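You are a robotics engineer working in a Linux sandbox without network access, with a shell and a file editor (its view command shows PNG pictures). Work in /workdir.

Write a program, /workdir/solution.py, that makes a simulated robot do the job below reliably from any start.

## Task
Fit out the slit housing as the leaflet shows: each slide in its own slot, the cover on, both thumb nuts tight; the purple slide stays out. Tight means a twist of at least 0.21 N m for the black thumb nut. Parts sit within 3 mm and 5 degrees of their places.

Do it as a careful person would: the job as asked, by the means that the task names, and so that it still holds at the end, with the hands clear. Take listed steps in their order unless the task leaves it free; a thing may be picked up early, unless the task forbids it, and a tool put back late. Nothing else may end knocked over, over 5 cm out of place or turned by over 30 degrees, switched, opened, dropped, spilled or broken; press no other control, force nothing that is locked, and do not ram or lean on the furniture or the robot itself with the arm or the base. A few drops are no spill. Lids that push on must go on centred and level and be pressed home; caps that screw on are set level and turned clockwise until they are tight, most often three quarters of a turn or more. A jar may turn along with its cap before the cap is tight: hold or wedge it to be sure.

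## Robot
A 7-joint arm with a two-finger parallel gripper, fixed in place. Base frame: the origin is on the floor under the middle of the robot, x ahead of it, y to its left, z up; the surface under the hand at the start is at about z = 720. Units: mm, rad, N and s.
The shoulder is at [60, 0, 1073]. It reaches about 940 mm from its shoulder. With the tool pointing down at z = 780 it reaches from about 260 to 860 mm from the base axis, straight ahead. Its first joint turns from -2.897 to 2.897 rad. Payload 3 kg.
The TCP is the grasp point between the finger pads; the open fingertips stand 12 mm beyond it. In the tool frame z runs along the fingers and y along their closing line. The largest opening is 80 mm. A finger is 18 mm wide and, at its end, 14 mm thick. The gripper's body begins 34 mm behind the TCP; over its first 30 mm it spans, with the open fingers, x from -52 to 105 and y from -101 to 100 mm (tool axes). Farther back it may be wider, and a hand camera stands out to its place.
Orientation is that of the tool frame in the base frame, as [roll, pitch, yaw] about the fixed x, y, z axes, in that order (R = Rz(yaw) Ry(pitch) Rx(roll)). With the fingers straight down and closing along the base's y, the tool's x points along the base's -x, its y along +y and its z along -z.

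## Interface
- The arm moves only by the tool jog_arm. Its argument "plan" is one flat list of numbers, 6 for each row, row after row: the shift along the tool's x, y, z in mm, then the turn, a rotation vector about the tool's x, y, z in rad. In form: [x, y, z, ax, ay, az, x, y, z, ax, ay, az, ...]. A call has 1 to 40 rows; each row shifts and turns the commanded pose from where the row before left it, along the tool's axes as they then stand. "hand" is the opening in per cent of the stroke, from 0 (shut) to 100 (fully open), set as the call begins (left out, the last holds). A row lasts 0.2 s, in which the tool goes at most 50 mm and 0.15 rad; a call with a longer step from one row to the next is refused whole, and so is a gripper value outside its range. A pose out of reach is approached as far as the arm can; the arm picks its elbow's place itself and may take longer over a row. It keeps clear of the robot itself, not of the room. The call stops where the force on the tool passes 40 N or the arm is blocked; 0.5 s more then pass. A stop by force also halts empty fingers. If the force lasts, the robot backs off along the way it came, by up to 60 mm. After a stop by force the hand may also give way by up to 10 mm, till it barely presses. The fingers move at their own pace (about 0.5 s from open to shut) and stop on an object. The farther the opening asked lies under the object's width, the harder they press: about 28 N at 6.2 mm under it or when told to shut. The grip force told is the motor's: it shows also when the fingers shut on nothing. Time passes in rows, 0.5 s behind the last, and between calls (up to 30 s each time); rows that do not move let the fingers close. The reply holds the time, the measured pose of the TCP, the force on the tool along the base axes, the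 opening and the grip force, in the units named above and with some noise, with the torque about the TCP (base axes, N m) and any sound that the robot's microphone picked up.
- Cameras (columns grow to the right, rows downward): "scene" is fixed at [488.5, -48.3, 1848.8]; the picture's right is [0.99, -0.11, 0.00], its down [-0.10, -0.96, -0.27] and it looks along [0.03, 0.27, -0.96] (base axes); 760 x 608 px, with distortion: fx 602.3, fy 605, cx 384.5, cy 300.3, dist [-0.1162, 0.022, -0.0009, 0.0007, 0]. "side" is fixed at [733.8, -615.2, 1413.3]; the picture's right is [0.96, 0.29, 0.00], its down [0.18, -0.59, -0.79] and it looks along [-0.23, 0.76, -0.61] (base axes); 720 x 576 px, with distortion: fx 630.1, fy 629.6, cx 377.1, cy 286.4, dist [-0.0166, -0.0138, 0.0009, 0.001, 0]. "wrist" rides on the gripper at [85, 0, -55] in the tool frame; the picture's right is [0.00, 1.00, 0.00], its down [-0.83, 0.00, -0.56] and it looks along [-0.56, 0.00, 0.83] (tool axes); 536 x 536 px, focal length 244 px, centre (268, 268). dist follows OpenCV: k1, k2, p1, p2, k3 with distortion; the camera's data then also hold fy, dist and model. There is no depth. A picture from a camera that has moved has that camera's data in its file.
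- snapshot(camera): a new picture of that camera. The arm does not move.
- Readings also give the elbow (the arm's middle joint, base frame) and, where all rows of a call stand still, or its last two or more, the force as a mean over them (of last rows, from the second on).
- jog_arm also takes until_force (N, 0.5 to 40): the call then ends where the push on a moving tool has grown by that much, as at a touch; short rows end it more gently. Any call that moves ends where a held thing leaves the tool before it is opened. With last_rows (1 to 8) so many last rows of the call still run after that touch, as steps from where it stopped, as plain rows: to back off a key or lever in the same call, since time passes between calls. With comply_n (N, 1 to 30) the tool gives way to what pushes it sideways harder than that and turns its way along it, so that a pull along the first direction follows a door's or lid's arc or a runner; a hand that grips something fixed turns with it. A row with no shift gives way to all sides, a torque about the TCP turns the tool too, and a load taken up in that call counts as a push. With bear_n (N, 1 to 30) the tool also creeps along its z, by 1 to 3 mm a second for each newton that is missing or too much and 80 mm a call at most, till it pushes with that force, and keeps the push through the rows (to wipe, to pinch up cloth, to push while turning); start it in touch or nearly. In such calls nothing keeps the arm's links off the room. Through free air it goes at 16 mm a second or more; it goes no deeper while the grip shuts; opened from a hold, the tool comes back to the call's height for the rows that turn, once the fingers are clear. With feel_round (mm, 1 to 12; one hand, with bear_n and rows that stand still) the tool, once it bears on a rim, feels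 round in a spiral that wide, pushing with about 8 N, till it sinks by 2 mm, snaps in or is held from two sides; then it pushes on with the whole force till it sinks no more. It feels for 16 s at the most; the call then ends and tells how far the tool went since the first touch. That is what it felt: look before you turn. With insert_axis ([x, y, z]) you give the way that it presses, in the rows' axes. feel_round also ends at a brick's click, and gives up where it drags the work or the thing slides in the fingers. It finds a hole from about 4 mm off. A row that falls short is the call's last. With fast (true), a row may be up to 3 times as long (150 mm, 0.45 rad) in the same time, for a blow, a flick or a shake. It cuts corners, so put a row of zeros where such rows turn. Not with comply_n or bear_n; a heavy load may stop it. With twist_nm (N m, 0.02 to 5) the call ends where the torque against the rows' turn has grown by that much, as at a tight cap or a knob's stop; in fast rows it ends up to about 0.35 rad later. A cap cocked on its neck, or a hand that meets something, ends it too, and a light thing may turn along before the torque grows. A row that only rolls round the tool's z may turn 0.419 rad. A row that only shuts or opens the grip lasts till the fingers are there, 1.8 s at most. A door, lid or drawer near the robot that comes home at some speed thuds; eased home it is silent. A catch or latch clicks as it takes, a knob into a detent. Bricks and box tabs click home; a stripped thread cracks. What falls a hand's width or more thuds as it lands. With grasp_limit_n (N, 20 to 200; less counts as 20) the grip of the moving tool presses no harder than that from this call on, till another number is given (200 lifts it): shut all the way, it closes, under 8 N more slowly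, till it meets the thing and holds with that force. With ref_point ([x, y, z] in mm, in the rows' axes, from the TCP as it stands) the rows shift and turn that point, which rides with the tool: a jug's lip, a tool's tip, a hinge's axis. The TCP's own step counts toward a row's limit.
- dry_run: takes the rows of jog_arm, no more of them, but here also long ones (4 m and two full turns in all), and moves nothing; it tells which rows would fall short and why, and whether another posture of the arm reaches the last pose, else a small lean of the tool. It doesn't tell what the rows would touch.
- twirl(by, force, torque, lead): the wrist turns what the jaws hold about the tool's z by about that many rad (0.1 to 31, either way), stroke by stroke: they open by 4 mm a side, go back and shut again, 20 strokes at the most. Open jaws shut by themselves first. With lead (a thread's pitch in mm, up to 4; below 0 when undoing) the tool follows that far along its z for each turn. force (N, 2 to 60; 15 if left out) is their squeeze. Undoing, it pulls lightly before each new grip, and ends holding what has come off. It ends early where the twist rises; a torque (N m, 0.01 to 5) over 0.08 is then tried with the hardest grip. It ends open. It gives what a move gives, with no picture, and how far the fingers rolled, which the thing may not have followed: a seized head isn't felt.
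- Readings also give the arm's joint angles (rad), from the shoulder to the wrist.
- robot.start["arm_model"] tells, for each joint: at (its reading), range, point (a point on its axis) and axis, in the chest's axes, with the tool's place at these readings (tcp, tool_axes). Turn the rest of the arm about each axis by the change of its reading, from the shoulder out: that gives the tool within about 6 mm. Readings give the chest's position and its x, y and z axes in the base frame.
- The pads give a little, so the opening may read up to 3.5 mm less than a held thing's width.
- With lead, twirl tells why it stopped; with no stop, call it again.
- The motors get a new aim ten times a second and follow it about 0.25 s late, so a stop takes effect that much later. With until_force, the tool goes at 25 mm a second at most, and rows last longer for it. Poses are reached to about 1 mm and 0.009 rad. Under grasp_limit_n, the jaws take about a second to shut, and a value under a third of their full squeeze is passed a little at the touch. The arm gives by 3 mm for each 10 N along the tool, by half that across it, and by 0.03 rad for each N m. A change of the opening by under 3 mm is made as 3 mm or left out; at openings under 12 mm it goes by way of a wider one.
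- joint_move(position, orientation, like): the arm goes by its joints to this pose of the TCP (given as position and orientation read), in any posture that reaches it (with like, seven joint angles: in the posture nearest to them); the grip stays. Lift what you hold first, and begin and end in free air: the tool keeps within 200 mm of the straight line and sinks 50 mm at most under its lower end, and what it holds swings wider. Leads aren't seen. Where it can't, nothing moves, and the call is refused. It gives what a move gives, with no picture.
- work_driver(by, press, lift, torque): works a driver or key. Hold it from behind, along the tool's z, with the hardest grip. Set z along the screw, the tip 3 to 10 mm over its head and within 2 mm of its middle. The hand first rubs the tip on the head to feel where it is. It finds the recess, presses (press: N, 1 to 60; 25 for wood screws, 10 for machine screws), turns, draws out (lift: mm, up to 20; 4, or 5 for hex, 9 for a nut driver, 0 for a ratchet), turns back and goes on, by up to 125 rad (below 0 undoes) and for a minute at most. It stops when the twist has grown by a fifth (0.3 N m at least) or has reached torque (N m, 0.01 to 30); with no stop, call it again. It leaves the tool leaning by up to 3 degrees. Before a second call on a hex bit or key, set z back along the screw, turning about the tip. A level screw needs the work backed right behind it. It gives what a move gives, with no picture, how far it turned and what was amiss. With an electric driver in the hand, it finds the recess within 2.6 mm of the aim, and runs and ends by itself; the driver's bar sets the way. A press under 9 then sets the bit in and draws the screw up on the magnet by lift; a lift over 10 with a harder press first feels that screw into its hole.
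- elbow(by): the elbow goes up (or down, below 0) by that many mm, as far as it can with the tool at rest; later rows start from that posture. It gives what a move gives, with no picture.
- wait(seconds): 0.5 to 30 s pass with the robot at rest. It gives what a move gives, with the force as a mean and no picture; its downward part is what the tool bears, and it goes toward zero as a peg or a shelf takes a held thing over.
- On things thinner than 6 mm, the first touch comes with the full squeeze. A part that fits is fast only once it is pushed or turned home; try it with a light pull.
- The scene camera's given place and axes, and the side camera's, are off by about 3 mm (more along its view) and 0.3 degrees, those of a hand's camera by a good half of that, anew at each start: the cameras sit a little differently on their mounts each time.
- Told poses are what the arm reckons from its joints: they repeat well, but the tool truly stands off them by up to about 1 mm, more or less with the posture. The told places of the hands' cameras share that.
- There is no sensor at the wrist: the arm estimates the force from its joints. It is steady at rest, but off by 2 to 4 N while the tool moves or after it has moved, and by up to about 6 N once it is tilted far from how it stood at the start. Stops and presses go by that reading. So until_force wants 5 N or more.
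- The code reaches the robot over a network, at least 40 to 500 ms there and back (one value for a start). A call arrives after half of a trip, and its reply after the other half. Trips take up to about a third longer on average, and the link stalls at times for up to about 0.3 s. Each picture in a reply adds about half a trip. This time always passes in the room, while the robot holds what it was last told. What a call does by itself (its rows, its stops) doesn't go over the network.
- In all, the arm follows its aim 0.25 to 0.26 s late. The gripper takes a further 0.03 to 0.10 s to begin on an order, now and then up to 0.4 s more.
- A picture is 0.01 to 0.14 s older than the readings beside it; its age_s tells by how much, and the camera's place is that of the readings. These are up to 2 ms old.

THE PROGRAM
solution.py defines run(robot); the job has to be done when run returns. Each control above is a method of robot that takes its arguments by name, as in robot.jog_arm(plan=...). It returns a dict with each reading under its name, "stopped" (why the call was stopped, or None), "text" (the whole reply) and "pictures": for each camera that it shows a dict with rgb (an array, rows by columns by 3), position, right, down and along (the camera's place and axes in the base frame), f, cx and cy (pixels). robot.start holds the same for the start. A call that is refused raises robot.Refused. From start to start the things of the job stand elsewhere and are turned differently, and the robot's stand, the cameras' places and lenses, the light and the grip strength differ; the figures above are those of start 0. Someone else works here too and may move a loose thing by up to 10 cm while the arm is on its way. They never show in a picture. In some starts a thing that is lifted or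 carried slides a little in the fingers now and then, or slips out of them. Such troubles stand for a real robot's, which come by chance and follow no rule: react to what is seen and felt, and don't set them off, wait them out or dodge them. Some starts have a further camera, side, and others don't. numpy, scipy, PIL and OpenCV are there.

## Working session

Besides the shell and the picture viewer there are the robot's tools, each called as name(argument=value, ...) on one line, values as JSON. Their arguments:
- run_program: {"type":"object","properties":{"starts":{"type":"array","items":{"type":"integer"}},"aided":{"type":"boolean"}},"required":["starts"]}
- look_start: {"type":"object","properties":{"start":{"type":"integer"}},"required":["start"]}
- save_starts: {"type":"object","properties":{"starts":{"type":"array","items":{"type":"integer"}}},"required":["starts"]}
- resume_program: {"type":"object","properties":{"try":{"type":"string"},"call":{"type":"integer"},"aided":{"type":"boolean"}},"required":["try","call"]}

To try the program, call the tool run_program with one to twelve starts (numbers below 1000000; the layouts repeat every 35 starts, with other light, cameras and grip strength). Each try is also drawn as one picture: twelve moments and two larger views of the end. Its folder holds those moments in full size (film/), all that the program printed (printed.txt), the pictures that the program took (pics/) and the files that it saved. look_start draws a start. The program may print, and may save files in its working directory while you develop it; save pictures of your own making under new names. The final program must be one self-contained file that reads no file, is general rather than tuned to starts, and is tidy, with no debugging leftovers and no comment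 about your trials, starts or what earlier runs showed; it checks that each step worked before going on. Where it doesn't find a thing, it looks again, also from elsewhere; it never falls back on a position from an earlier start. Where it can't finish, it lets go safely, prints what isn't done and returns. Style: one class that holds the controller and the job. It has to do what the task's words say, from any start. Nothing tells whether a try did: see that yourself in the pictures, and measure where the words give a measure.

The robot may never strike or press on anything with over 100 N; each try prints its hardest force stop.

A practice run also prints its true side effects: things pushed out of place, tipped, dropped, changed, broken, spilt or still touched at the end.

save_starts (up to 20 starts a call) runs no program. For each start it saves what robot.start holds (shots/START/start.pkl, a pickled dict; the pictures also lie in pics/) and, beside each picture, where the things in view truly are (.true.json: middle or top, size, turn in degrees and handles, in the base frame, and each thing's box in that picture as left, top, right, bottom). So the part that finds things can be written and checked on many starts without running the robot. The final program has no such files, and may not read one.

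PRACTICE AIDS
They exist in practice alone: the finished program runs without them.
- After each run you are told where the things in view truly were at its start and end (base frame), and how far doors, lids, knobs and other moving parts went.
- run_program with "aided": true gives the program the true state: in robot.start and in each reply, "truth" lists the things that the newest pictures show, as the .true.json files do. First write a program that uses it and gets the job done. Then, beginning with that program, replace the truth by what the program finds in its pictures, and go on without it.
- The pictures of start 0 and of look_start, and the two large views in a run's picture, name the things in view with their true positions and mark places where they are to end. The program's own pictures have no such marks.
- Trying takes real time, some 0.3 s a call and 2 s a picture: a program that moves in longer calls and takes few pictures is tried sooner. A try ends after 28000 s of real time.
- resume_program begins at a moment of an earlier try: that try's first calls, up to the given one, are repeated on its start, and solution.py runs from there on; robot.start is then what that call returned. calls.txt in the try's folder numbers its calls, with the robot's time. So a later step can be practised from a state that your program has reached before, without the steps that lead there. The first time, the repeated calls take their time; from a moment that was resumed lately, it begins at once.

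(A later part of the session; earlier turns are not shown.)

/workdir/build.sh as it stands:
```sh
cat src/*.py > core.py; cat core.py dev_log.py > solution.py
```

```bash
cd /workdir; cat src/60_hand.py src/70_job.py
```

```text
    # ------------------------------------------------------------ taking and leaving parts

    def confirm(self, name):
        """Look at a part from over its grip; tells how far it lies from where it was thought to."""
        thing, view = self.things[name], self.snap()
        part, centre = MODELS[thing.kind], shift(*self.middle(name))
        round_part = part.outline and abs(thing.pose[2, 2]) > 0.9
        yaws = [0] if round_part else steps(3, 0.5) * DEG if name == "cover" else steps(12, 3) * DEG
        poses = centre @ spread(steps(10, 2), steps(10, 2), yaws=yaws) @ invert(centre) @ thing.pose
        pose, score = self.fit(thing.kind, thing.pose, [view], ON_TOP, [name])
        other, better = self.hunt(thing.kind, poses, [view], ON_TOP, [name])
        if better > score + 0.08:
            pose, score = other, better
        if score < (0.3 if thing.seen_close and self.colour_share(name, pose, [view]) > 0.15 else 0.5):
            thing.sure = False
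            raise RuntimeError(f"the {name} is not where it was")
        if round_part:
            pose[:3, :3] = thing.pose[:3, :3]
        before, thing.pose = thing.pose, pose
        return farthest_move(part.shape, before, pose)

    def reach_down(self, name, grip):
        """Bring the fingers down to a part; gives their planned pose, or None if the part lies too differently."""
        self.failed_grips.append(grip.at @ grip.tool)
        above = raised(grip.at @ grip.tool, LIFT)
        opening = grip.opening or 70 * (self.gaps([above], self.fingers(70))[0] > 5)  # shut fingers would hide the part
        if self.width > opening + 3:
            self.set_opening(opening)
        self.travel(above, grip.joints)
        if abs(self.width - opening) > 1:
            self.set_opening(opening)
        thing = self.things[name]
        on_part = invert(thing.pose) @ grip.at @ grip.tool
        if self.confirm(name) > 3:
            self.failed_grips.pop()
            return None
        tool = thing.pose @ on_part
        thing.sure = False
        if opening != grip.opening:
            self.set_opening(grip.opening)
        self.line(raised(tool, LIFT))
        if not self.trim(raised(tool, 12)) or self.feel(raised(self.aim, -12), 1.5) > 3:
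            raise RuntimeError(f"the hand met something on its way down to the {name}")
        if self.reply["stopped"]:
            self.line(raised(self.aim, 1.2))
        return tool

    def shove(self, name, push):
        """Push a part along the bench with the shut fingers."""
        if self.reach_down(name, push) is not None:
            left = self.feel(shift(*push.length * push.way) @ self.aim, 5.0, 9.0)
            self.feel(shift(*-5 * push.way) @ self.aim, 5.0, 9.0)
            self.things[name].pose = shift(*(push.length - left - 6) * push.way) @ self.things[name].pose
            self.rise()

    def pick(self, name, grip):
        """Take a part and lift it; False if the grip must be planned anew."""
        thing, tool = self.things[name], self.reach_down(name, grip)
        if tool is None:
            return False
        off = invert(self.pose) @ tool
        if grip.slant:  # jaws that shut in one go could shoot it out against its neighbours
            for opening in np.arange(grip.opening - 3.2, max(12, 2 * grip.half[1] - 1), -3.2):
                self.set_opening(opening, grasp_limit_n=LIGHT_GRIP)
        self.set_opening(0, grasp_limit_n=GRIP_FORCE)
        if not -3.5 < self.width - 2 * grip.half[1] < 2.5 + 20 * grip.slant:
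            self.set_opening(grip.opening)
            raise RuntimeError(f"the fingers missed the {name}")
        self.held, self.release, self.pinch, self.slant = name, grip.opening, grip.pinch, grip.slant
        self.held_width = min(self.width, 2 * grip.half[1])
        self.in_hand = self.as_taken = shift(off[0, 3], 0, off[2, 3]) @ turn(rotvec(off)[1] * Y) @ invert(grip.tool)
        self.lift()
        view = self.snap()
        if grip.slant:  # the jaws may have squared the part up, or not
            guesses = [blend(self.as_taken, invert(grip.at @ grip.tool) @ grip.lying, share) for share in (0, 0.5, 1)]
            fits = [self.fit(thing.kind, view.tool @ guess, [view], ASKEW, reaches=(6, 4, 3, 2, 2))
                    for guess in guesses]
            self.as_taken = invert(view.tool) @ max(fits, key=lambda fit: fit[1])[0]
        self.check_grip(view)
        self.failed_grips.pop()
        return True

    def lift(self):
        """Lift the part that was just gripped; where it meets something, bring it back and leave it."""
        way = [self.aim]
        for pose in self.way_up():
            if self.feel(pose, 5.0, 15.0) > 6:
                for back in reversed(way):
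                    self.feel(back, 3.0)
                raise RuntimeError(f"the {self.put_down()} does not come free")
            way.append(pose)

    def check_grip(self, view):
        """Measure how the held part lies in the fingers: nearly as it was taken, unless it has plainly slipped."""
        kind, pads, taken = self.things[self.held].kind, view.tool @ shift(*self.pinch), view.tool @ self.as_taken
        options = {"frame": pads, "doubt": 30}

        def in_sight(pose):
            return len(self.seen_edges(view, kind, pose, self.obstacles(["bench"])))

        def share(fit):
            return self.fit(kind, fit[0], [view], AS_TAKEN, reaches=(1.5,), frame=pads, doubt=0)[1]

        def merit(fit):
            slip = invert(pads) @ fit[0] @ invert(taken) @ pads
            return fit[1] - 0.006 * norm(slip[:3, 3]) - (0.7 if end_on(self.as_taken) else 0.1) * norm(rotvec(slip))

        if in_sight(taken) < 12:
            return
        best = self.fit(kind, taken, [view], AS_TAKEN, reaches=(3, 2, 2, 1.5), **options)
        if share(best) < 0.6:
            fits = [self.fit(kind, taken, [view], slack, **options) for slack in (SLID, SLIPPED)]
            for reach, step, swing, slack in SLIPS:
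                slips = np.array([shift(x, 0, z) for x in steps(reach, step) for z in steps(reach, step)])[:, None]
                slips = (slips @ np.array([turn(angle * DEG * Y) for angle in steps(swing, 3)])).reshape(-1, 4, 4)
                fits.append(self.hunt(kind, pads @ slips @ invert(pads) @ taken, [view], slack, **options))
            other = max(fits, key=merit)
            if merit(other) > max(0.2, best[1] + 0.04) and share(other) > share(best) + 0.13:
                best, self.as_taken = other, invert(view.tool) @ other[0]
        self.in_hand = invert(view.tool) @ best[0]

    def lay_down(self, targets=None):
        """Leave the held part on a free place, at one of the targets if they still will do."""
        name = self.held

        def can_reach(poses):
            found = self.best_placing(name, self.in_hand, self.release, poses, False, poses is targets)
            return found, found.cost if found else np.inf

        planned = (targets and can_reach(targets)[0]) or (self.layover(name, can_reach) or [None])[0]
        placing = planned or self.any_place()
        self.travel(raised(placing.target @ invert(self.in_hand), LIFT), placing.joints)
        self.check_grip(self.snap())
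        self.feel(raised(self.aim, 10 - LIFT), 5.0)
        if not self.reply["stopped"]:
            self.feel(raised(self.aim, -12 if planned else -8), 1.0, 6.0)
        thing = self.things[self.put_down()]
        if planned and np.less(apart(thing.pose, placing.target), (6, 0.25)).all():
            thing.pose, thing.sure = placing.target, True
        self.rise()

    def any_place(self):
        """A way to bring the held part down to the bench as it hangs; a slide is canted, so that it falls flat."""
        solids = self.fingers(self.release) + self.load() + HAND
        cant = turn(13 * DEG * np.cross(self.pose[:3, 1], Z) * (self.things[self.held].kind == "slide"))
        for spot, yaw in itertools.product(self.free_spots(self.held), (0, 45, -45, 90, -90, 135, -135, 180)):
            tool = flat(*spot, yaw * DEG) @ cant @ shift(*-self.pose[:3, 3]) @ self.pose
            tool = raised(tool, spot[2] + 1 - place(tool, corners(solids))[:, 2].min())
            if self.gaps([raised(tool, height) for height in (0, 25, 50, LIFT)], solids, ["bench"]).min() > 5:
                joints = self.posture([raised(tool, LIFT), tool], ["bench"])[0]
                if joints is not None:
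                    return SimpleNamespace(target=tool @ self.in_hand, joints=joints)
        raise RuntimeError(f"there is no free place for the {self.held}")

    # ------------------------------------------------------------ fitting parts

    def housing_error(self, views):
        """The shift by which the housing stands off its known pose, as the arm reckons in this posture."""
        known = self.things["housing"].pose
        views = [altered(view, hand=np.concatenate([view.hand, carry(view.tool, self.load())])) for view in views]
        pose, score = self.fit("housing", known, views, (1, 1, 0.7, 1e-4, 1e-4, 0.003), ["housing"], (3, 2, 2, 1.5))
        return pose @ invert(known) if score > 0.25 and apart(pose, known)[0] < 3.5 else np.eye(4)

    def insert(self, name, placing):
        """Lower the held part into its seat until it is caught there; where it meets a rim, try beside that place."""
        part, target = MODELS[self.things[name].kind], placing.target
        above = raised(target @ invert(self.in_hand), self.bench[2, 3] + CARRY - target[2, 3])
        self.travel(above, self.solve(above, [placing.joints], 14, 0.1)[0][0])
        view = self.snap()
        error = np.eye(4) if name == "cover" else self.housing_error([view])  # the cover hides the housing
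        nudges, tried = list(part.nudges), self.in_hand
        for _ in part.nudges:
            self.check_grip(view)
            if apart(tried, self.in_hand)[0] > 1.5:
                nudges, tried = list(part.nudges), self.in_hand
            placing = self.placing(name, self.in_hand, self.release, target, True, lenient=True)
            if placing is None:
                raise RuntimeError(f"the {name} has shifted too far in the fingers")
            tool = error @ target @ invert(self.in_hand)
            across, along = nudges.pop(0)
            tool = shift(*across * np.cross(tool[:3, 1], Z) + along * tool[:3, 1]) @ tool
            over = max(part.entry + 6, (self.pose - tool)[2, 3])
            if apart(self.aim, raised(tool, over))[0] > 1:
                self.feel(raised(tool, over), 8.0, 12.0)
            self.trim(raised(tool, part.entry + 4))
            if name in NUTS:  # the thread takes a nut with a jerk, which a firm grip would pass on to the arm
                self.set_opening(0, grasp_limit_n=LIGHT_GRIP)
            for force in (6.0, 8.0):  # a part that only rubs in the mouth of its slot is pushed on
                self.feel(raised(self.aim, (placing.height or -1.5) - (self.pose - tool)[2, 3]), 1.2, force)
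                if name not in SLIDES + CASSETTES or not part.caught < (self.pose - tool)[2, 3] < part.entry - 1.2:
                    break
            if (name not in NUTS or self.sinks()) and self.caught(name, error @ target):
                self.check_grip(self.snap())
                if self.caught(name, error @ target):
                    return
            if self.feel(raised(self.aim, part.entry + 12 - (self.pose - tool)[2, 3]), 5.0, 18.0) > 8:
                return  # it sticks in its seat
            self.aim, view = self.pose, self.snap()
        self.rise()
        self.lay_down()
        self.things[name].sure = False
        raise RuntimeError(f"the {name} does not go in")

    def sinks(self):
        """Feel round with the held nut on the stud's end; tells whether it sank onto the stud."""
        down = [float(v) for v in -self.pose[2, :3]]
        self.note(self.robot.jog_arm(plan=[0.0] * 12, bear_n=8, feel_round=4, insert_axis=down))
        return "sank" in (self.reply["stopped"] or "")

    def caught(self, name, target):
        """Whether the held part is far enough into its seat to be let go."""
        part, pose = MODELS[self.things[name].kind], invert(target) @ self.pose @ self.in_hand
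        feet = place(pose, [(x, 0, 0) for x in (STUDS if name == "cover" else [0])])
        return feet[:, 2].max() < part.caught and norm(pose[:2, 3]) < 9 and pose[2, 2] > np.cos(14 * DEG)

    def tighten(self, name, height):
        """Run a nut down the stud on which it sits at this height; tells whether it came tight."""
        seats = self.seats(name)
        placing = self.best_placing(name, invert(NUT_GRIP), NUT_OPENING, seats, True, lenient=True)
        if placing is None:
            raise RuntimeError(f"there is no room to turn the {name}")
        self.set_opening(NUT_OPENING, grasp_limit_n=GRIP_FORCE)
        self.travel(raised(placing.target @ NUT_GRIP, LIFT), placing.joints)
        centre = (self.housing_error([self.snap()]) @ seats[0] @ NUT_GRIP)[:3, 3]
        left, signs = 2 * np.pi * (height + 1) / PITCH, 0
        for _ in range(9):
            self.round_nut(centre)
            self.note(self.robot.twirl(by=float(np.clip(left, 4, 31)), force=15, torque=TWIST, lead=PITCH))
            self.aim = self.pose
            rolled, twisted = self.reply["fingers rolled"], "twist" in (self.reply["stopped"] or "")
            left -= rolled
            if twisted or left < 1:  # the twist reads roughly, so one sign of a tight nut is not enough
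                signs += self.resists(centre) + (twisted and rolled < 0.3) + int(left < -4)
            if signs >= 2:
                break
        for _ in range(2):  # the last strokes go on until the pads slip over the knurl
            self.round_nut(centre)
            self.set_opening(0)
            self.line(self.aim @ turn(STROKE * Z), 6.0)
        self.set_opening(NUT_OPENING)
        self.rise()
        return signs >= 2

    def round_nut(self, centre):
        """Set the open fingers upright round a nut, with room in the wrist to turn it."""
        if self.width < NUT_OPENING - 5:
            self.set_opening(NUT_OPENING)
        back = max(0, self.joints[6] + STROKE + 0.3 - self.high[6])
        if not self.trim(flat(*centre, yaw_of(self.pose) + np.pi + back) @ DOWN, 4.0):
            raise RuntimeError("the fingers met something beside the nut")

    def resists(self, centre):
        """Whether the nut stops a slow turn by its twist."""
        self.round_nut(centre)
        self.line(self.aim @ turn(0.1 * Z), 2.0)
        self.set_opening(0)
        return self.width > 20 and bool(self.line(self.aim @ turn(0.6 * Z), 1.5, twist_nm=TWIST))

    def height_over_seat(self, name, views):
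        """How far over its seat a part stands, or None if it does not stand straight in it."""
        kind, seat = self.things[name].kind, self.housing_error(views) @ self.seats(name)[0]
        slack, frame = (0.5, 0.5, 5, 1e-3, 0.03, 1e-3), seat @ shift(0, 0, 34)
        tilts = {"cover": steps(9, 1.5), "nut": [0]}.get(kind, steps(24, 3))
        poses = np.array([frame @ turn(tilt * DEG * Y) @ shift(0, 0, height - 34)
                          for height in range(0, 35, 2) for tilt in tilts])
        pose, score = self.fit(kind, seat, views, slack, [name], frame=frame)
        other, better = self.hunt(kind, poses, views, slack, [name], 6, frame=frame)
        if better > score + 0.08:
            pose, score = other, better
        off_colour = kind == "slide" and self.colour_share(name, pose, views) < 0.3
        if score < (0.4 if kind in ("cover", "nut") else 0.45 + 0.1 * off_colour) or pose[2, 2] < np.cos(7 * DEG):
            return None
        self.things[name].pose = pose
        return place(invert(seat) @ pose, [(x, 0, 0) for x in (STUDS if name == "cover" else [0])])[:, 2].max()

    def press(self, name):
        """Push a part that has stuck in its seat home with the shut fingers."""
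        self.set_opening(0)
        pose = self.things[name].pose
        tops = [(x, 0, 6) for x in (-108, 108)] if name == "cover" else [(0, 0, LENGTH)]
        for top in sorted(place(pose, tops), key=lambda point: -point[2]):
            tool = flat(*top + TIP * Z, yaw_of(self.bench) + np.pi / 2) @ DOWN
            self.travel(raised(tool, 30))
            self.feel(raised(tool, -30), 1.5, 18.0)
            self.feel(raised(tool, 30), 6.0, 18.0)

    def sits(self, name):
        """Check that a part is home; press it there if it has stuck, or tighten it if it is a nut."""
        kind = self.things[name].kind
        x, span = place(invert(self.bench), self.seats(name)[0][:3, 3])[0], 75 if name == "cover" else 35
        fast = kind != "nut"
        for tries_left in (3, 2, 1, 0):
            views = self.look_from([(x + side, -115, 200, 0.5) for side in (-span, span)], 0)
            self.follow(views)
            height = self.height_over_seat(name, views)
            if height is not None and height < 2.2 and fast:
                self.put(name, kind, self.seats(name)[0])
                return True
            if height is None or not tries_left:
                break
            if kind == "nut":
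                fast = self.tighten(name, height)
            else:
                self.press(name)
        self.things[name].sure = False
        return False

    # ------------------------------------------------------------ the job

    def take(self, name, straight=True, depth=2):
        """Pick a part up for its seat, else for a layover; push it clear, or pick up what is in its way.

        Gives the layover's poses, if one is planned.
        """
        for _ in range(5):
            self.seek(name)
            pose, targets = self.things[name].pose, None
            grips = self.grips(name, pose)
            best, cost = self.plan(name, grips, enough=2)
            if cost > 3 and name != "cover" or best is None:
                slanted, price = self.plan(name, self.grips(name, pose, SLANTS), most=cost - 0.5)
                if slanted:
                    best, grips, cost = slanted, [slanted], price + 2 * slanted.slant
                if cost > 3 and (push := self.push_for(name, cost)):
                    self.shove(name, push)
                    continue
            if best is None:
                return self.take(self.blocker(name, depth), False, depth - 1)
            grip = self.plan(name, grips, self.seats(name))[0] if straight and not best.slant else None
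            if grip is None:
                grip, targets = (self.layover(name, lambda poses: self.plan(name, grips, poses, False, enough=2))
                                 or (best, None))
            if self.pick(name, grip):
                return targets
        self.things[name].sure = False
        raise RuntimeError(f"the pictures do not agree on where the {name} is")

    def blocker(self, name, depth):
        """A loose part that has to go before this one can be taken."""
        near = sorted((other for other in self.places if other in self.things and other not in (name, *self.done)),
                      key=lambda other: norm(self.middle(other) - self.middle(name)))[:3]
        for group in [[other] for other in near] + [near] if depth else []:
            if self.plan(name, self.grips(name, self.things[name].pose), leave_out=group, enough=1)[0]:
                return group[0]
        self.things[name].sure = False
        raise RuntimeError(f"there is no room to take the {name}")

    def shut_in(self):
        """The parts that can be taken now, but no longer once those before them are in the housing."""
        def free(name):
            return self.plan(name, self.grips(name, self.things[name].pose), enough=1)[0] is not None

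        poses = {name: self.things[name].pose for name in self.places if name in self.things}
        later = []
        for name in poses:
            later += [] if free(name) else [name]
            self.things[name].pose = self.seats(name)[0]
        for name, pose in poses.items():
            self.things[name].pose = pose
        return [name for name in later if free(name)]

    def set_aside(self, name):
        targets = None if self.held else self.take(name, False)
        moved = self.held
        self.lay_down(targets)
        return moved == name

    def at_seat(self, name, margin):
        """Whether a part was last known to be in its seat or just over it."""
        if name not in self.things:
            return False
        off = place(invert(self.seats(name)[0]), self.middle(name)) - MODELS[self.things[name].kind].coloured
        return norm(off[:2]) < margin and -margin < off[2] < 5 * margin

    def install(self, name):
        """Bring a part a step nearer to its seat; True once it is home."""
        targets = None
        if not self.held:
            if not self.known(name) and self.at_seat(name, 25) and self.sits(name):  # it may have fallen home
                return True
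            self.seek(name)
            if self.at_seat(name, 5) and self.sits(name):
                return True
            targets = self.take(name)
        ready = self.held == name and not self.slant
        placing = ready and self.best_placing(name, self.in_hand, self.release, self.seats(name), True, lenient=True)
        if not placing:
            self.lay_down(targets)
            return False
        self.insert(name, placing)
        self.put_down()
        self.rise()
        return self.sits(name)

    def persist(self, step, *arguments, tries=16):
        """Repeat a step through its setbacks until it tells that it is done."""
        while tries > 0:
            tries -= 1
            try:
                if self.things:
                    self.rise()
                if step(*arguments):
                    return True
            except Exception as setback:  # whatever went wrong, the hand must not be left in the work
                print(f"Setback: {setback}.")
                self.aim = self.pose
                tries -= 3 * isinstance(setback, LookupError)  # a search of the whole bench counts for more
        return False

    def prepare(self):
        self.survey()
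        self.read_leaflet()
        for twins in (CASSETTES, NUTS):  # each goes to the end that is nearer to it
            if all(name in self.things for name in twins):
                order = sorted(twins, key=lambda name: self.middle(name) @ self.things["housing"].pose[:3, 0])
                self.things.update(dict(zip(twins, [self.things[name] for name in order])))
        return True

    def make_room(self):
        for name in self.shut_in():
            self.persist(self.set_aside, name, tries=3)
        return True

    def withdraw(self):
        """Leave what is held, and take the hand away from the work."""
        if self.held:
            self.lay_down()
        return bool(self.look_from([(0, -120, 330, 0.5)], 0))

    def work(self):
        if not self.persist(self.prepare, tries=3):
            print("Nothing is done: the bench could not be made out.")
            return
        self.persist(self.make_room, tries=1)
        for name in self.places:
            if self.persist(self.install, name):
                self.done.append(name)
            elif name not in NUTS:  # the later steps rest on this one
                break
        self.persist(self.withdraw, tries=3)
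        left = [name for name in self.places if name not in self.done]
        print("Not done: " + ", ".join(left) + "." if left else "The slit housing is fitted out.")


def run(robot):
    SlitHousingJob(robot).work()
```

```bash
cd /workdir; sh build.sh; cp core.py solution.py; cp -r src src_076; python3 -c "import ast;ast.parse(open('solution.py').read())"; wc solution.py; grep -n "open(\|pickle\|truth\|imwrite\|np.load\|np.save" solution.py
```

```text
  1954  13696 108513 solution.py
```

run_program(starts=[140,141,142,143,144,145,146,147,148,149,150,151])

```text
start 140: the program ran to its end; ended at 1242 s after 593 calls; force stops 1, the hardest at 40 N; side effects: none; picture: runs/076_start140/film.png
truly, at the start (base frame, mm): yellow attenuator slide middle [285.0, 546.0, 725.0], turned 3.0 degrees; green nickel filter slide middle [340.0, 248.0, 728.0], turned 48.0 degrees; red divergence slit slide middle [404.0, 175.0, 725.0], turned -108.0 degrees; blue beam mask slide middle [307.0, 277.0, 725.0], turned -100.0 degrees; white scatter slit slide middle [464.0, 559.0, 725.0], turned -84.0 degrees; brass foil cassette middle [412.0, 402.0, 749.0], turned -86.0 degrees; brass foil cassette middle [475.0, 462.0, 749.0], turned -25.0 degrees; slotted cover middle [831.0, 4.0, 737.0], turned 19.0 degrees; black thumb nut middle [597.0, 17.0, 733.0], turned 156.0 degrees; black thumb nut middle [465.0, 119.0, 733.0], turned 67.0 degrees; purple pinhole slide middle [286.0, 414.0, 759.0], turned -45.0 degrees; slide block middle [297.0, 403.0, 736.0], turned -45.0 degrees
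truly, at the end (base frame, mm): yellow attenuator slide middle [479.0, 221.0, 766.0], turned -45.0 degrees; green nickel filter slide middle [496.0, 205.0, 766.0], turned -45.0 degrees; red divergence slit slide middle [513.0, 187.0, 766.0], turned 135.0 degrees; blue beam mask slide middle [530.0, 171.0, 766.0], turned 135.0 degrees; white scatter slit slide middle [546.0, 153.0, 766.0], turned 135.0 degrees; brass foil cassette middle [455.0, 245.0, 766.0], turned -45.0 degrees; brass foil cassette middle [570.0, 130.0, 766.0], turned 135.0 degrees; slotted cover middle [512.0, 188.0, 773.0], turned 135.0 degrees; black thumb nut middle [603.0, 97.0, 789.0], turned 180.0 degrees; black thumb nut middle [422.0, 278.0, 789.0], turned 96.0 degrees; leaflet middle [671.0, 303.0, 853.0], turned -45.0 degrees; purple pinhole slide middle [286.0, 414.0, 759.0], turned -45.0 degrees; slide block middle [297.0, 403.0, 736.0], turned -45.0 degrees
The slit housing is fitted out.

start 141: the program ran to its end; ended at 1284 s after 601 calls; force stops 0; side effects: none; picture: runs/076_start141/film.png
truly, at the start (base frame, mm): yellow attenuator slide middle [275.0, 544.0, 725.0], turned -71.0 degrees; green nickel filter slide middle [190.0, 380.0, 725.0], turned 61.0 degrees; red divergence slit slide middle [429.0, 329.0, 757.0], turned -123.0 degrees; blue beam mask slide middle [282.0, 297.0, 725.0], turned 84.0 degrees; white scatter slit slide middle [334.0, 512.0, 725.0], turned -33.0 degrees; brass foil cassette middle [142.0, 628.0, 749.0], turned 143.0 degrees; brass foil cassette middle [398.0, 578.0, 749.0], turned 66.0 degrees; slotted cover middle [737.0, 119.0, 737.0], turned 50.0 degrees; black thumb nut middle [501.0, 283.0, 733.0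], turned -168.0 degrees; black thumb nut middle [764.0, 23.0, 733.0], turned 55.0 degrees; purple pinhole slide middle [215.0, 485.0, 759.0], turned -45.0 degrees; slide block middle [226.0, 474.0, 736.0], turned -45.0 degrees
truly, at the end (base frame, mm): yellow attenuator slide middle [408.0, 292.0, 766.0], turned 135.0 degrees; green nickel filter slide middle [425.0, 275.0, 766.0], turned 135.0 degrees; red divergence slit slide middle [442.0, 258.0, 766.0], turned 135.0 degrees; blue beam mask slide middle [459.0, 241.0, 766.0], turned 135.0 degrees; white scatter slit slide middle [476.0, 224.0, 766.0], turned 135.0 degrees; brass foil cassette middle [385.0, 316.0, 766.0], turned 135.0 degrees; brass foil cassette middle [499.0, 201.0, 766.0], turned 135.0 degrees; slotted cover middle [443.0, 258.0, 773.0], turned 135.0 degrees; black thumb nut middle [351.0, 349.0, 789.0], turned 180.0 degrees; black thumb nut middle [532.0, 168.0, 789.0], turned -9.0 degrees; leaflet middle [600.0, 374.0, 853.0], turned -45.0 degrees; purple pinhole slide middle [215.0, 485.0, 759.0], turned -45.0 degrees; slide block middle [226.0, 474.0, 736.0], turned -45.0 degrees; cover rest middle [737.0, 119.0, 727.0], turned -40.0 degrees
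The slit housing is fitted out.

start 142: the program ran to its end; ended at 1344 s after 648 calls; force stops 0; side effects: none; picture: runs/076_start142/film.png
truly, at the start (base frame, mm): yellow attenuator slide middle [333.0, 243.0, 725.0], turned 74.0 degrees; green nickel filter slide middle [327.0, 363.0, 732.0], turned 45.0 degrees; red divergence slit slide middle [79.0, 611.0, 725.0], turned 96.0 degrees; blue beam mask slide middle [373.0, 662.0, 725.0], turned -157.0 degrees; white scatter slit slide middle [426.0, 191.0, 725.0], turned -123.0 degrees; brass foil cassette middle [268.0, 681.0, 749.0], turned 83.0 degrees; brass foil cassette middle [175.0, 505.0, 749.0], turned -125.0 degrees; slotted cover middle [672.0, 125.0, 737.0], turned 51.0 degrees; black thumb nut middle [831.0, 163.0, 733.0], turned -95.0 degrees; black thumb nut middle [502.0, 133.0, 733.0], turned 103.0 degrees; purple pinhole slide middle [215.0, 556.0, 759.0], turned -45.0 degrees; slide block middle [226.0, 545.0, 736.0], turned -45.0 degrees
truly, at the end (base frame, mm): yellow attenuator slide middle [408.0, 363.0, 766.0], turned -45.0 degrees; green nickel filter slide middle [425.0, 345.0, 766.0], turned 135.0 degrees; red divergence slit slide middle [442.0, 329.0, 766.0], turned 135.0 degrees; blue beam mask slide middle [459.0, 312.0, 766.0], turned 135.0 degrees; white scatter slit slide middle [476.0, 295.0, 766.0], turned 135.0 degrees; brass foil cassette middle [384.0, 386.0, 766.0], turned 135.0 degrees; brass foil cassette middle [499.0, 271.0, 766.0], turned -45.0 degrees; slotted cover middle [442.0, 330.0, 773.0], turned 135.0 degrees; black thumb nut middle [532.0, 238.0, 789.0], turned 61.0 degrees; black thumb nut middle [351.0,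 419.0, 789.0], turned 160.0 degrees; leaflet middle [553.0, 454.0, 853.0], turned -41.0 degrees; purple pinhole slide middle [215.0, 556.0, 759.0], turned -45.0 degrees; slide block middle [226.0, 545.0, 736.0], turned -45.0 degrees; cover rest middle [673.0, 125.0, 727.0], turned -39.0 degrees
The slit housing is fitted out.

start 143: the program ran to its end; ended at 1596 s after 792 calls; force stops 1, the hardest at 69 N; side effects: none; picture: runs/076_start143/film.png
truly, at the start (base frame, mm): yellow attenuator slide middle [352.0, 240.0, 725.0], turned 140.0 degrees; green nickel filter slide middle [151.0, 388.0, 725.0], turned -61.0 degrees; red divergence slit slide middle [265.0, 584.0, 725.0], turned 27.0 degrees; blue beam mask slide middle [310.0, 303.0, 727.0], turned 45.0 degrees; white scatter slit slide middle [239.0, 320.0, 725.0], turned -90.0 degrees; brass foil cassette middle [38.0, 527.0, 749.0], turned 54.0 degrees; brass foil cassette middle [359.0, 585.0, 749.0], turned -147.0 degrees; slotted cover middle [741.0, 107.0, 737.0], turned 56.0 degrees; black thumb nut middle [447.0, 169.0, 733.0], turned 111.0 degrees; black thumb nut middle [391.0, 194.0, 733.0], turned -48.0 degrees; purple pinhole slide middle [180.0, 520.0, 759.0], turned -45.0 degrees; slide block middle [191.0, 509.0, 736.0], turned -45.0 degrees
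truly, at the end (base frame, mm): yellow attenuator slide middle [373.0, 327.0, 766.0], turned 135.0 degrees; green nickel filter slide middle [390.0, 311.0, 766.0], turned -45.0 degrees; red divergence slit slide middle [406.0, 293.0, 766.0], turned 135.0 degrees; blue beam mask slide middle [424.0, 277.0, 766.0], turned -45.0 degrees; white scatter slit slide middle [440.0, 259.0, 766.0], turned 135.0 degrees; brass foil cassette middle [349.0, 351.0, 766.0], turned -45.0 degrees; brass foil cassette middle [463.0, 236.0, 766.0], turned -45.0 degrees; slotted cover middle [406.0, 294.0, 773.0], turned -45.0 degrees; black thumb nut middle [497.0, 203.0, 789.0], turned 60.0 degrees; black thumb nut middle [316.0, 384.0, 789.0], turned -11.0 degrees; leaflet middle [560.0, 389.0, 853.0], turned -47.0 degrees; purple pinhole slide middle [180.0, 520.0, 759.0], turned -45.0 degrees; slide block middle [191.0, 509.0, 736.0], turned -45.0 degrees
Setback: the second cassette slipped out of the fingers.
Setback: the green slipped out of the fingers.
Setback: the blue slipped out of the fingers.
Setback: the blue slipped out of the fingers.
The slit housing is fitted out.

start 144: the program ran to its end; ended at 1588 s after 678 calls; force stops 0; side effects: none; picture: runs/076_start144/film.png
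truly, at the start (base frame, mm): yellow attenuator slide middle [318.0, 607.0, 728.0], turned -135.0 degrees; green nickel filter slide middle [316.0, 802.0, 725.0], turned -59.0 degrees; red divergence slit slide middle [33.0, 722.0, 725.0], turned 109.0 degrees; blue beam mask slide middle [222.0, 780.0, 725.0], turned 124.0 degrees; white scatter slit slide middle [219.0, 528.0, 728.0], turned 10.0 degrees; brass foil cassette middle [160.0, 566.0, 749.0], turned 173.0 degrees; brass foil cassette middle [274.0, 680.0, 749.0], turned 11.0 degrees; slotted cover middle [682.0, 303.0, 737.0], turned 41.0 degrees; black thumb nut middle [502.0, 423.0, 733.0], turned 57.0 degrees; black thumb nut middle [405.0, 343.0, 733.0], turned 3.0 degrees; leaflet middle [529.0, 586.0, 853.0], turned -45.0 degrees
truly, at the end (base frame, mm): yellow attenuator slide middle [337.0, 504.0, 766.0], turned 135.0 degrees; green nickel filter slide middle [355.0, 487.0, 766.0], turned -45.0 degrees; red divergence slit slide middle [372.0, 470.0, 766.0], turned 135.0 degrees; blue beam mask slide middle [388.0, 453.0, 766.0], turned 135.0 degrees; white scatter slit slide middle [405.0, 436.0, 766.0], turned 135.0 degrees; brass foil cassette middle [314.0, 527.0, 766.0], turned 135.0 degrees; brass foil cassette middle [429.0, 413.0, 766.0], turned 135.0 degrees; slotted cover middle [372.0, 470.0, 773.0], turned -45.0 degrees; black thumb nut middle [462.0, 380.0, 789.0], turned 3.0 degrees; black thumb nut middle [281.0, 561.0, 789.0], turned 41.0 degrees; leaflet middle [529.0, 586.0, 853.0], turned -45.0 degrees; purple pinhole slide middle [126.0, 715.0, 759.0], turned -44.0 degrees; slide block middle [138.0, 704.0, 736.0], turned -44.0 degrees
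The slit housing is fitted out.

start 145: the program ran to its end; ended at 1447 s after 651 calls; force stops 0; side effects: none; picture: runs/076_start145/film.png
truly, at the start (base frame, mm): yellow attenuator slide middle [796.0, 186.0, 725.0], turned 53.0 degrees; green nickel filter slide middle [753.0, 315.0, 725.0], turned -80.0 degrees; red divergence slit slide middle [552.0, 278.0, 725.0], turned -34.0 degrees; blue beam mask slide middle [743.0, 99.0, 725.0], turned 26.0 degrees; white scatter slit slide middle [566.0, 42.0, 725.0], turned -101.0 degrees; brass foil cassette middle [569.0, 332.0, 749.0], turned 9.0 degrees; brass foil cassette middle [890.0, 214.0, 749.0], turned -20.0 degrees; slotted cover middle [721.0, -470.0, 737.0], turned 12.0 degrees; black thumb nut middle [569.0, -180.0, 733.0], turned 29.0 degrees; black thumb nut middle [543.0, -128.0, 733.0], turned -174.0 degrees; purple pinhole slide middle [645.0, 191.0, 759.0], turned -90.0 degrees
truly, at the end (base frame, mm): yellow attenuator slide middle [645.0, -82.0, 766.0], turned 90.0 degrees; green nickel filter slide middle [645.0, -106.0, 766.0], turned -90.0 degrees; red divergence slit slide middle [644.0, -130.0, 766.0], turned 90.0 degrees; blue beam mask slide middle [645.0, -154.0, 766.0], turned 90.0 degrees; white scatter slit slide middle [645.0, -178.0, 766.0], turned 90.0 degrees; brass foil cassette middle [645.0, -49.0, 766.0], turned -90.0 degrees; brass foil cassette middle [645.0, -211.0, 766.0], turned 90.0 degrees; slotted cover middle [645.0, -129.0, 773.0], turned 90.0 degrees; black thumb nut middle [645.0, -258.0, 789.0], turned 151.0 degrees; black thumb nut middle [645.0, -2.0, 789.0], turned -127.0 degrees; leaflet middle [795.0, -167.0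, 853.0], turned -89.0 degrees; purple pinhole slide middle [645.0, 191.0, 759.0], turned -90.0 degrees; slide block middle [645.0, 175.0, 736.0], turned -90.0 degrees; cover rest middle [721.0, -470.0, 727.0], turned -78.0 degrees
The slit housing is fitted out.

start 146: the program ran to its end; ended at 1464 s after 601 calls; force stops 0; side effects: none; picture: runs/076_start146/film.png
truly, at the start (base frame, mm): yellow attenuator slide middle [279.0, 446.0, 725.0], turned -111.0 degrees; green nickel filter slide middle [497.0, 571.0, 725.0], turned 156.0 degrees; red divergence slit slide middle [485.0, 413.0, 727.0], turned -45.0 degrees; blue beam mask slide middle [211.0, 515.0, 725.0], turned -37.0 degrees; white scatter slit slide middle [385.0, 322.0, 725.0], turned -108.0 degrees; brass foil cassette middle [331.0, 390.0, 749.0], turned 64.0 degrees; brass foil cassette middle [454.0, 503.0, 749.0], turned -32.0 degrees; slotted cover middle [884.0, 116.0, 737.0], turned 44.0 degrees; black thumb nut middle [928.0, -63.0, 733.0], turned -19.0 degrees; black thumb nut middle [529.0, 227.0, 733.0], turned 142.0 degrees; purple pinhole slide middle [356.0, 485.0, 759.0], turned -45.0 degrees; slide block middle [368.0, 474.0, 736.0], turned -45.0 degrees; leaflet middle [741.0, 374.0, 853.0], turned -45.0 degrees
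truly, at the end (base frame, mm): yellow attenuator slide middle [549.0, 292.0, 766.0], turned 135.0 degrees; green nickel filter slide middle [566.0, 275.0, 766.0], turned 134.0 degrees; red divergence slit slide middle [583.0, 258.0, 766.0], turned 135.0 degrees; blue beam mask slide middle [601.0, 242.0, 766.0], turned 135.0 degrees; white scatter slit slide middle [617.0, 224.0, 766.0], turned 135.0 degrees; brass foil cassette middle [526.0, 316.0, 766.0], turned -45.0 degrees; brass foil cassette middle [641.0, 201.0, 766.0], turned 135.0 degrees; slotted cover middle [584.0, 258.0, 773.0], turned 135.0 degrees; black thumb nut middle [674.0, 168.0, 789.0], turned 132.0 degrees; black thumb nut middle [493.0, 349.0, 789.0], turned 7.0 degrees; leaflet middle [741.0, 374.0, 853.0], turned -45.0 degrees; purple pinhole slide middle [356.0, 485.0, 759.0], turned -45.0 degrees; slide block middle [368.0, 474.0, 736.0], turned -45.0 degrees; cover rest middle [884.0, 116.0, 727.0], turned -46.0 degrees
The slit housing is fitted out.

start 147: the program ran to its end; ended at 1234 s after 608 calls; force stops 0; side effects: none; picture: runs/076_start147/film.png
truly, at the start (base frame, mm): yellow attenuator slide middle [312.0, 413.0, 725.0], turned -70.0 degrees; green nickel filter slide middle [256.0, 656.0, 725.0], turned 4.0 degrees; red divergence slit slide middle [457.0, 617.0, 725.0], turned 143.0 degrees; blue beam mask slide middle [442.0, 497.0, 749.0], turned 54.0 degrees; white scatter slit slide middle [171.0, 547.0, 725.0], turned -131.0 degrees; brass foil cassette middle [250.0, 476.0, 749.0], turned 124.0 degrees; brass foil cassette middle [407.0, 334.0, 749.0], turned -112.0 degrees; slotted cover middle [861.0, 107.0, 737.0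], turned 29.0 degrees; black thumb nut middle [499.0, 245.0, 733.0], turned 84.0 degrees; black thumb nut middle [587.0, 167.0, 733.0], turned 82.0 degrees; purple pinhole slide middle [339.0, 526.0, 759.0], turned -36.0 degrees; slide block middle [352.0, 516.0, 736.0], turned -36.0 degrees; leaflet middle [705.0, 381.0, 853.0], turned -50.0 degrees
truly, at the end (base frame, mm): yellow attenuator slide middle [514.0, 327.0, 766.0], turned 135.0 degrees; green nickel filter slide middle [531.0, 310.0, 766.0], turned -45.0 degrees; red divergence slit slide middle [548.0, 294.0, 766.0], turned -45.0 degrees; blue beam mask slide middle [564.0, 276.0, 766.0], turned -45.0 degrees; white scatter slit slide middle [582.0, 260.0, 766.0], turned 135.0 degrees; brass foil cassette middle [490.0, 351.0, 766.0], turned 135.0 degrees; brass foil cassette middle [605.0, 236.0, 766.0], turned 135.0 degrees; slotted cover middle [549.0, 293.0, 773.0], turned 135.0 degrees; black thumb nut middle [457.0, 384.0, 789.0], turned 168.0 degrees; black thumb nut middle [639.0, 203.0, 789.0], turned 119.0 degrees; leaflet middle [705.0, 381.0, 853.0], turned -50.0 degrees; purple pinhole slide middle [338.0, 525.0, 759.0], turned -36.0 degrees; slide block middle [351.0, 516.0, 736.0], turned -36.0 degrees
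Setback: the red slipped out of the fingers.
Setback: the red slipped out of the fingers.
The slit housing is fitted out.

start 148: the program ran to its end; ended at 2501 s after 1383 calls; force stops 0; side effects: none; picture: runs/076_start148/film.png
truly, at the start (base frame, mm): yellow attenuator slide middle [182.0, 533.0, 728.0], turned 94.0 degrees; green nickel filter slide middle [193.0, 475.0, 725.0], turned 5.0 degrees; red divergence slit slide middle [308.0, 663.0, 729.0], turned -143.0 degrees; blue beam mask slide middle [-37.0, 776.0, 725.0], turned 43.0 degrees; white scatter slit slide middle [293.0, 534.0, 727.0], turned 90.0 degrees; brass foil cassette middle [-71.0, 692.0, 749.0], turned -160.0 degrees; brass foil cassette middle [17.0, 692.0, 749.0], turned -93.0 degrees; slotted cover middle [594.0, 644.0, 737.0], turned 104.0 degrees; black thumb nut middle [406.0, 517.0, 733.0], turned -62.0 degrees; black thumb nut middle [439.0, 629.0, 733.0], turned -160.0 degrees
truly, at the end (base frame, mm): yellow attenuator slide middle [182.0, 595.0, 766.0], turned 180.0 degrees; green nickel filter slide middle [206.0, 595.0, 766.0], turned 180.0 degrees; red divergence slit slide middle [230.0, 595.0, 766.0], turned 0.0 degrees; blue beam mask slide middle [65.0, 776.0, 728.0], turned -78.0 degrees; white scatter slit slide middle [293.0, 534.0, 727.0], turned 90.0 degrees; brass foil cassette middle [149.0, 594.0, 766.0], turned 0.0 degrees; brass foil cassette middle [312.0, 595.0, 766.0], turned 180.0 degrees; slotted cover middle [594.0, 644.0, 737.0], turned 104.0 degrees; black thumb nut middle [406.0, 517.0, 733.0], turned -62.0 degrees; black thumb nut middle [439.0, 629.0, 733.0], turned -160.0 degrees; leaflet middle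 [257.0, 802.0, 853.0], turned 2.0 degrees; purple pinhole slide middle [-91.0, 595.0, 759.0], turned 0.0 degrees; slide block middle [-75.0, 595.0, 736.0], turned 0.0 degrees
Setback: the red slipped out of the fingers.
Setback: the blue slipped out of the fingers.
Setback: there is no room to take the blue.
Setback: it found no way there; nothing moved.
Setback: there is no room to take the blue.
Setback: there is no room to take the blue.
Setback: there is no room to take the blue.
Setback: there is no room to take the blue.
Setback: there is no room to take the blue.
Setback: there is no room to take the blue.
Setback: there is no room to take the blue.
Setback: there is no room to take the blue.
Setback: there is no room to take the blue.
Setback: there is no room to take the blue.
Setback: it found no way there; nothing moved.
Setback: there is no room to take the blue.
Setback: there is no room to take the blue.
Not done: blue, white, cover, first nut, second nut.

start 149: the program ran to its end; ended at 1229 s after 588 calls; force stops 1, the hardest at 40 N; side effects: none; picture: runs/076_start149/film.png
truly, at the start (base frame, mm): yellow attenuator slide middle [384.0, 132.0, 725.0], turned -173.0 degrees; green nickel filter slide middle [359.0, 244.0, 728.0], turned 45.0 degrees; red divergence slit slide middle [69.0, 515.0, 725.0], turned 118.0 degrees; blue beam mask slide middle [253.0, 340.0, 725.0], turned 144.0 degrees; white scatter slit slide middle [402.0, 575.0, 725.0], turned 66.0 degrees; brass foil cassette middle [152.0, 621.0, 749.0], turned -11.0 degrees; brass foil cassette middle [306.0, 506.0, 749.0], turned -60.0 degrees; slotted cover middle [695.0, 58.0, 737.0], turned 54.0 degrees; black thumb nut middle [774.0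, -41.0, 733.0], turned -23.0 degrees; black thumb nut middle [558.0, 57.0, 733.0], turned 93.0 degrees; purple pinhole slide middle [215.0, 485.0, 759.0], turned -45.0 degrees; slide block middle [226.0, 474.0, 736.0], turned -45.0 degrees
truly, at the end (base frame, mm): yellow attenuator slide middle [409.0, 292.0, 766.0], turned 135.0 degrees; green nickel filter slide middle [425.0, 275.0, 766.0], turned 135.0 degrees; red divergence slit slide middle [442.0, 258.0, 766.0], turned 135.0 degrees; blue beam mask slide middle [459.0, 241.0, 766.0], turned 135.0 degrees; white scatter slit slide middle [476.0, 224.0, 766.0], turned 136.0 degrees; brass foil cassette middle [384.0, 316.0, 766.0], turned -45.0 degrees; brass foil cassette middle [500.0, 201.0, 766.0], turned 135.0 degrees; slotted cover middle [443.0, 258.0, 773.0], turned -45.0 degrees; black thumb nut middle [532.0, 168.0, 789.0], turned 106.0 degrees; black thumb nut middle [351.0, 349.0, 789.0], turned -171.0 degrees; leaflet middle [600.0, 374.0, 853.0], turned -45.0 degrees; purple pinhole slide middle [215.0, 485.0, 759.0], turned -45.0 degrees; slide block middle [226.0, 474.0, 736.0], turned -45.0 degrees; cover rest middle [695.0, 58.0, 727.0], turned -36.0 degrees
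The slit housing is fitted out.

start 150: the program ran to its end; ended at 1388 s after 885 calls; force stops 0; side effects: op nut0 on the floor; picture: runs/076_start150/film.png
truly, at the start (base frame, mm): yellow attenuator slide middle [337.0, 669.0, 725.0], turned -59.0 degrees; green nickel filter slide middle [538.0, 624.0, 725.0], turned 2.0 degrees; red divergence slit slide middle [402.0, 586.0, 725.0], turned -139.0 degrees; blue beam mask slide middle [240.0, 637.0, 725.0], turned -88.0 degrees; white scatter slit slide middle [449.0, 453.0, 728.0], turned -16.0 degrees; brass foil cassette middle [188.0, 546.0, 749.0], turned 48.0 degrees; brass foil cassette middle [307.0, 383.0, 749.0], turned -7.0 degrees; slotted cover middle [846.0, 51.0, 737.0], turned 31.0 degrees; black thumb nut middle [410.0, 318.0, 733.0], turned -148.0 degrees; black thumb nut middle [469.0, 285.0, 733.0], turned -67.0 degrees
truly, at the end (base frame, mm): 
Setback: the green slipped out of the fingers.
Setback: the first nut slipped out of the fingers.
Setback: the first nut was not found.
Setback: the first nut was not found.
Setback: the first nut was not found.
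Setback: the first nut was not found.
Not done: first nut.

start 151: the program ran to its end; ended at 1322 s after 644 calls; force stops 0; side effects: none; picture: runs/076_start151/film.png
truly, at the start (base frame, mm): yellow attenuator slide middle [7.0, 466.0, 725.0], turned 167.0 degrees; green nickel filter slide middle [253.0, 606.0, 728.0], turned -88.0 degrees; red divergence slit slide middle [392.0, 606.0, 727.0], turned -90.0 degrees; blue beam mask slide middle [239.0, 453.0, 725.0], turned 165.0 degrees; white scatter slit slide middle [372.0, 473.0, 725.0], turned 174.0 degrees; brass foil cassette middle [129.0, 737.0, 749.0], turned 6.0 degrees; brass foil cassette middle [136.0, 454.0, 749.0], turned -137.0 degrees; slotted cover middle [713.0, 564.0, 737.0], turned 98.0 degrees; black thumb nut middle [490.0, 485.0, 733.0], turned 70.0 degrees; black thumb nut middle [609.0, 490.0, 733.0], turned 12.0 degrees; purple pinhole slide middle [59.0, 545.0, 759.0], turned 0.0 degrees; slide block middle [75.0, 545.0, 736.0], turned 0.0 degrees
truly, at the end (base frame, mm): yellow attenuator slide middle [333.0, 545.0, 766.0], turned 0.0 degrees; green nickel filter slide middle [356.0, 545.0, 766.0], turned 0.0 degrees; red divergence slit slide middle [380.0, 545.0, 766.0], turned 180.0 degrees; blue beam mask slide middle [404.0, 545.0, 766.0], turned 180.0 degrees; white scatter slit slide middle [428.0, 545.0, 766.0], turned 180.0 degrees; brass foil cassette middle [299.0, 545.0, 766.0], turned 0.0 degrees; brass foil cassette middle [461.0, 545.0, 766.0], turned -180.0 degrees; slotted cover middle [380.0, 545.0, 773.0], turned 180.0 degrees; black thumb nut middle [252.0, 545.0, 789.0], turned -25.0 degrees; black thumb nut middle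 [508.0, 545.0, 789.0], turned 172.0 degrees; leaflet middle [410.0, 739.0, 853.0], turned 0.0 degrees; purple pinhole slide middle [59.0, 545.0, 760.0], turned 0.0 degrees; slide block middle [75.0, 545.0, 736.0], turned 0.0 degrees; cover rest middle [713.0, 564.0, 727.0], turned 8.0 degrees
Setback: it found no way there; nothing moved.
Setback: the red is not where it was.
The slit housing is fitted out.
```

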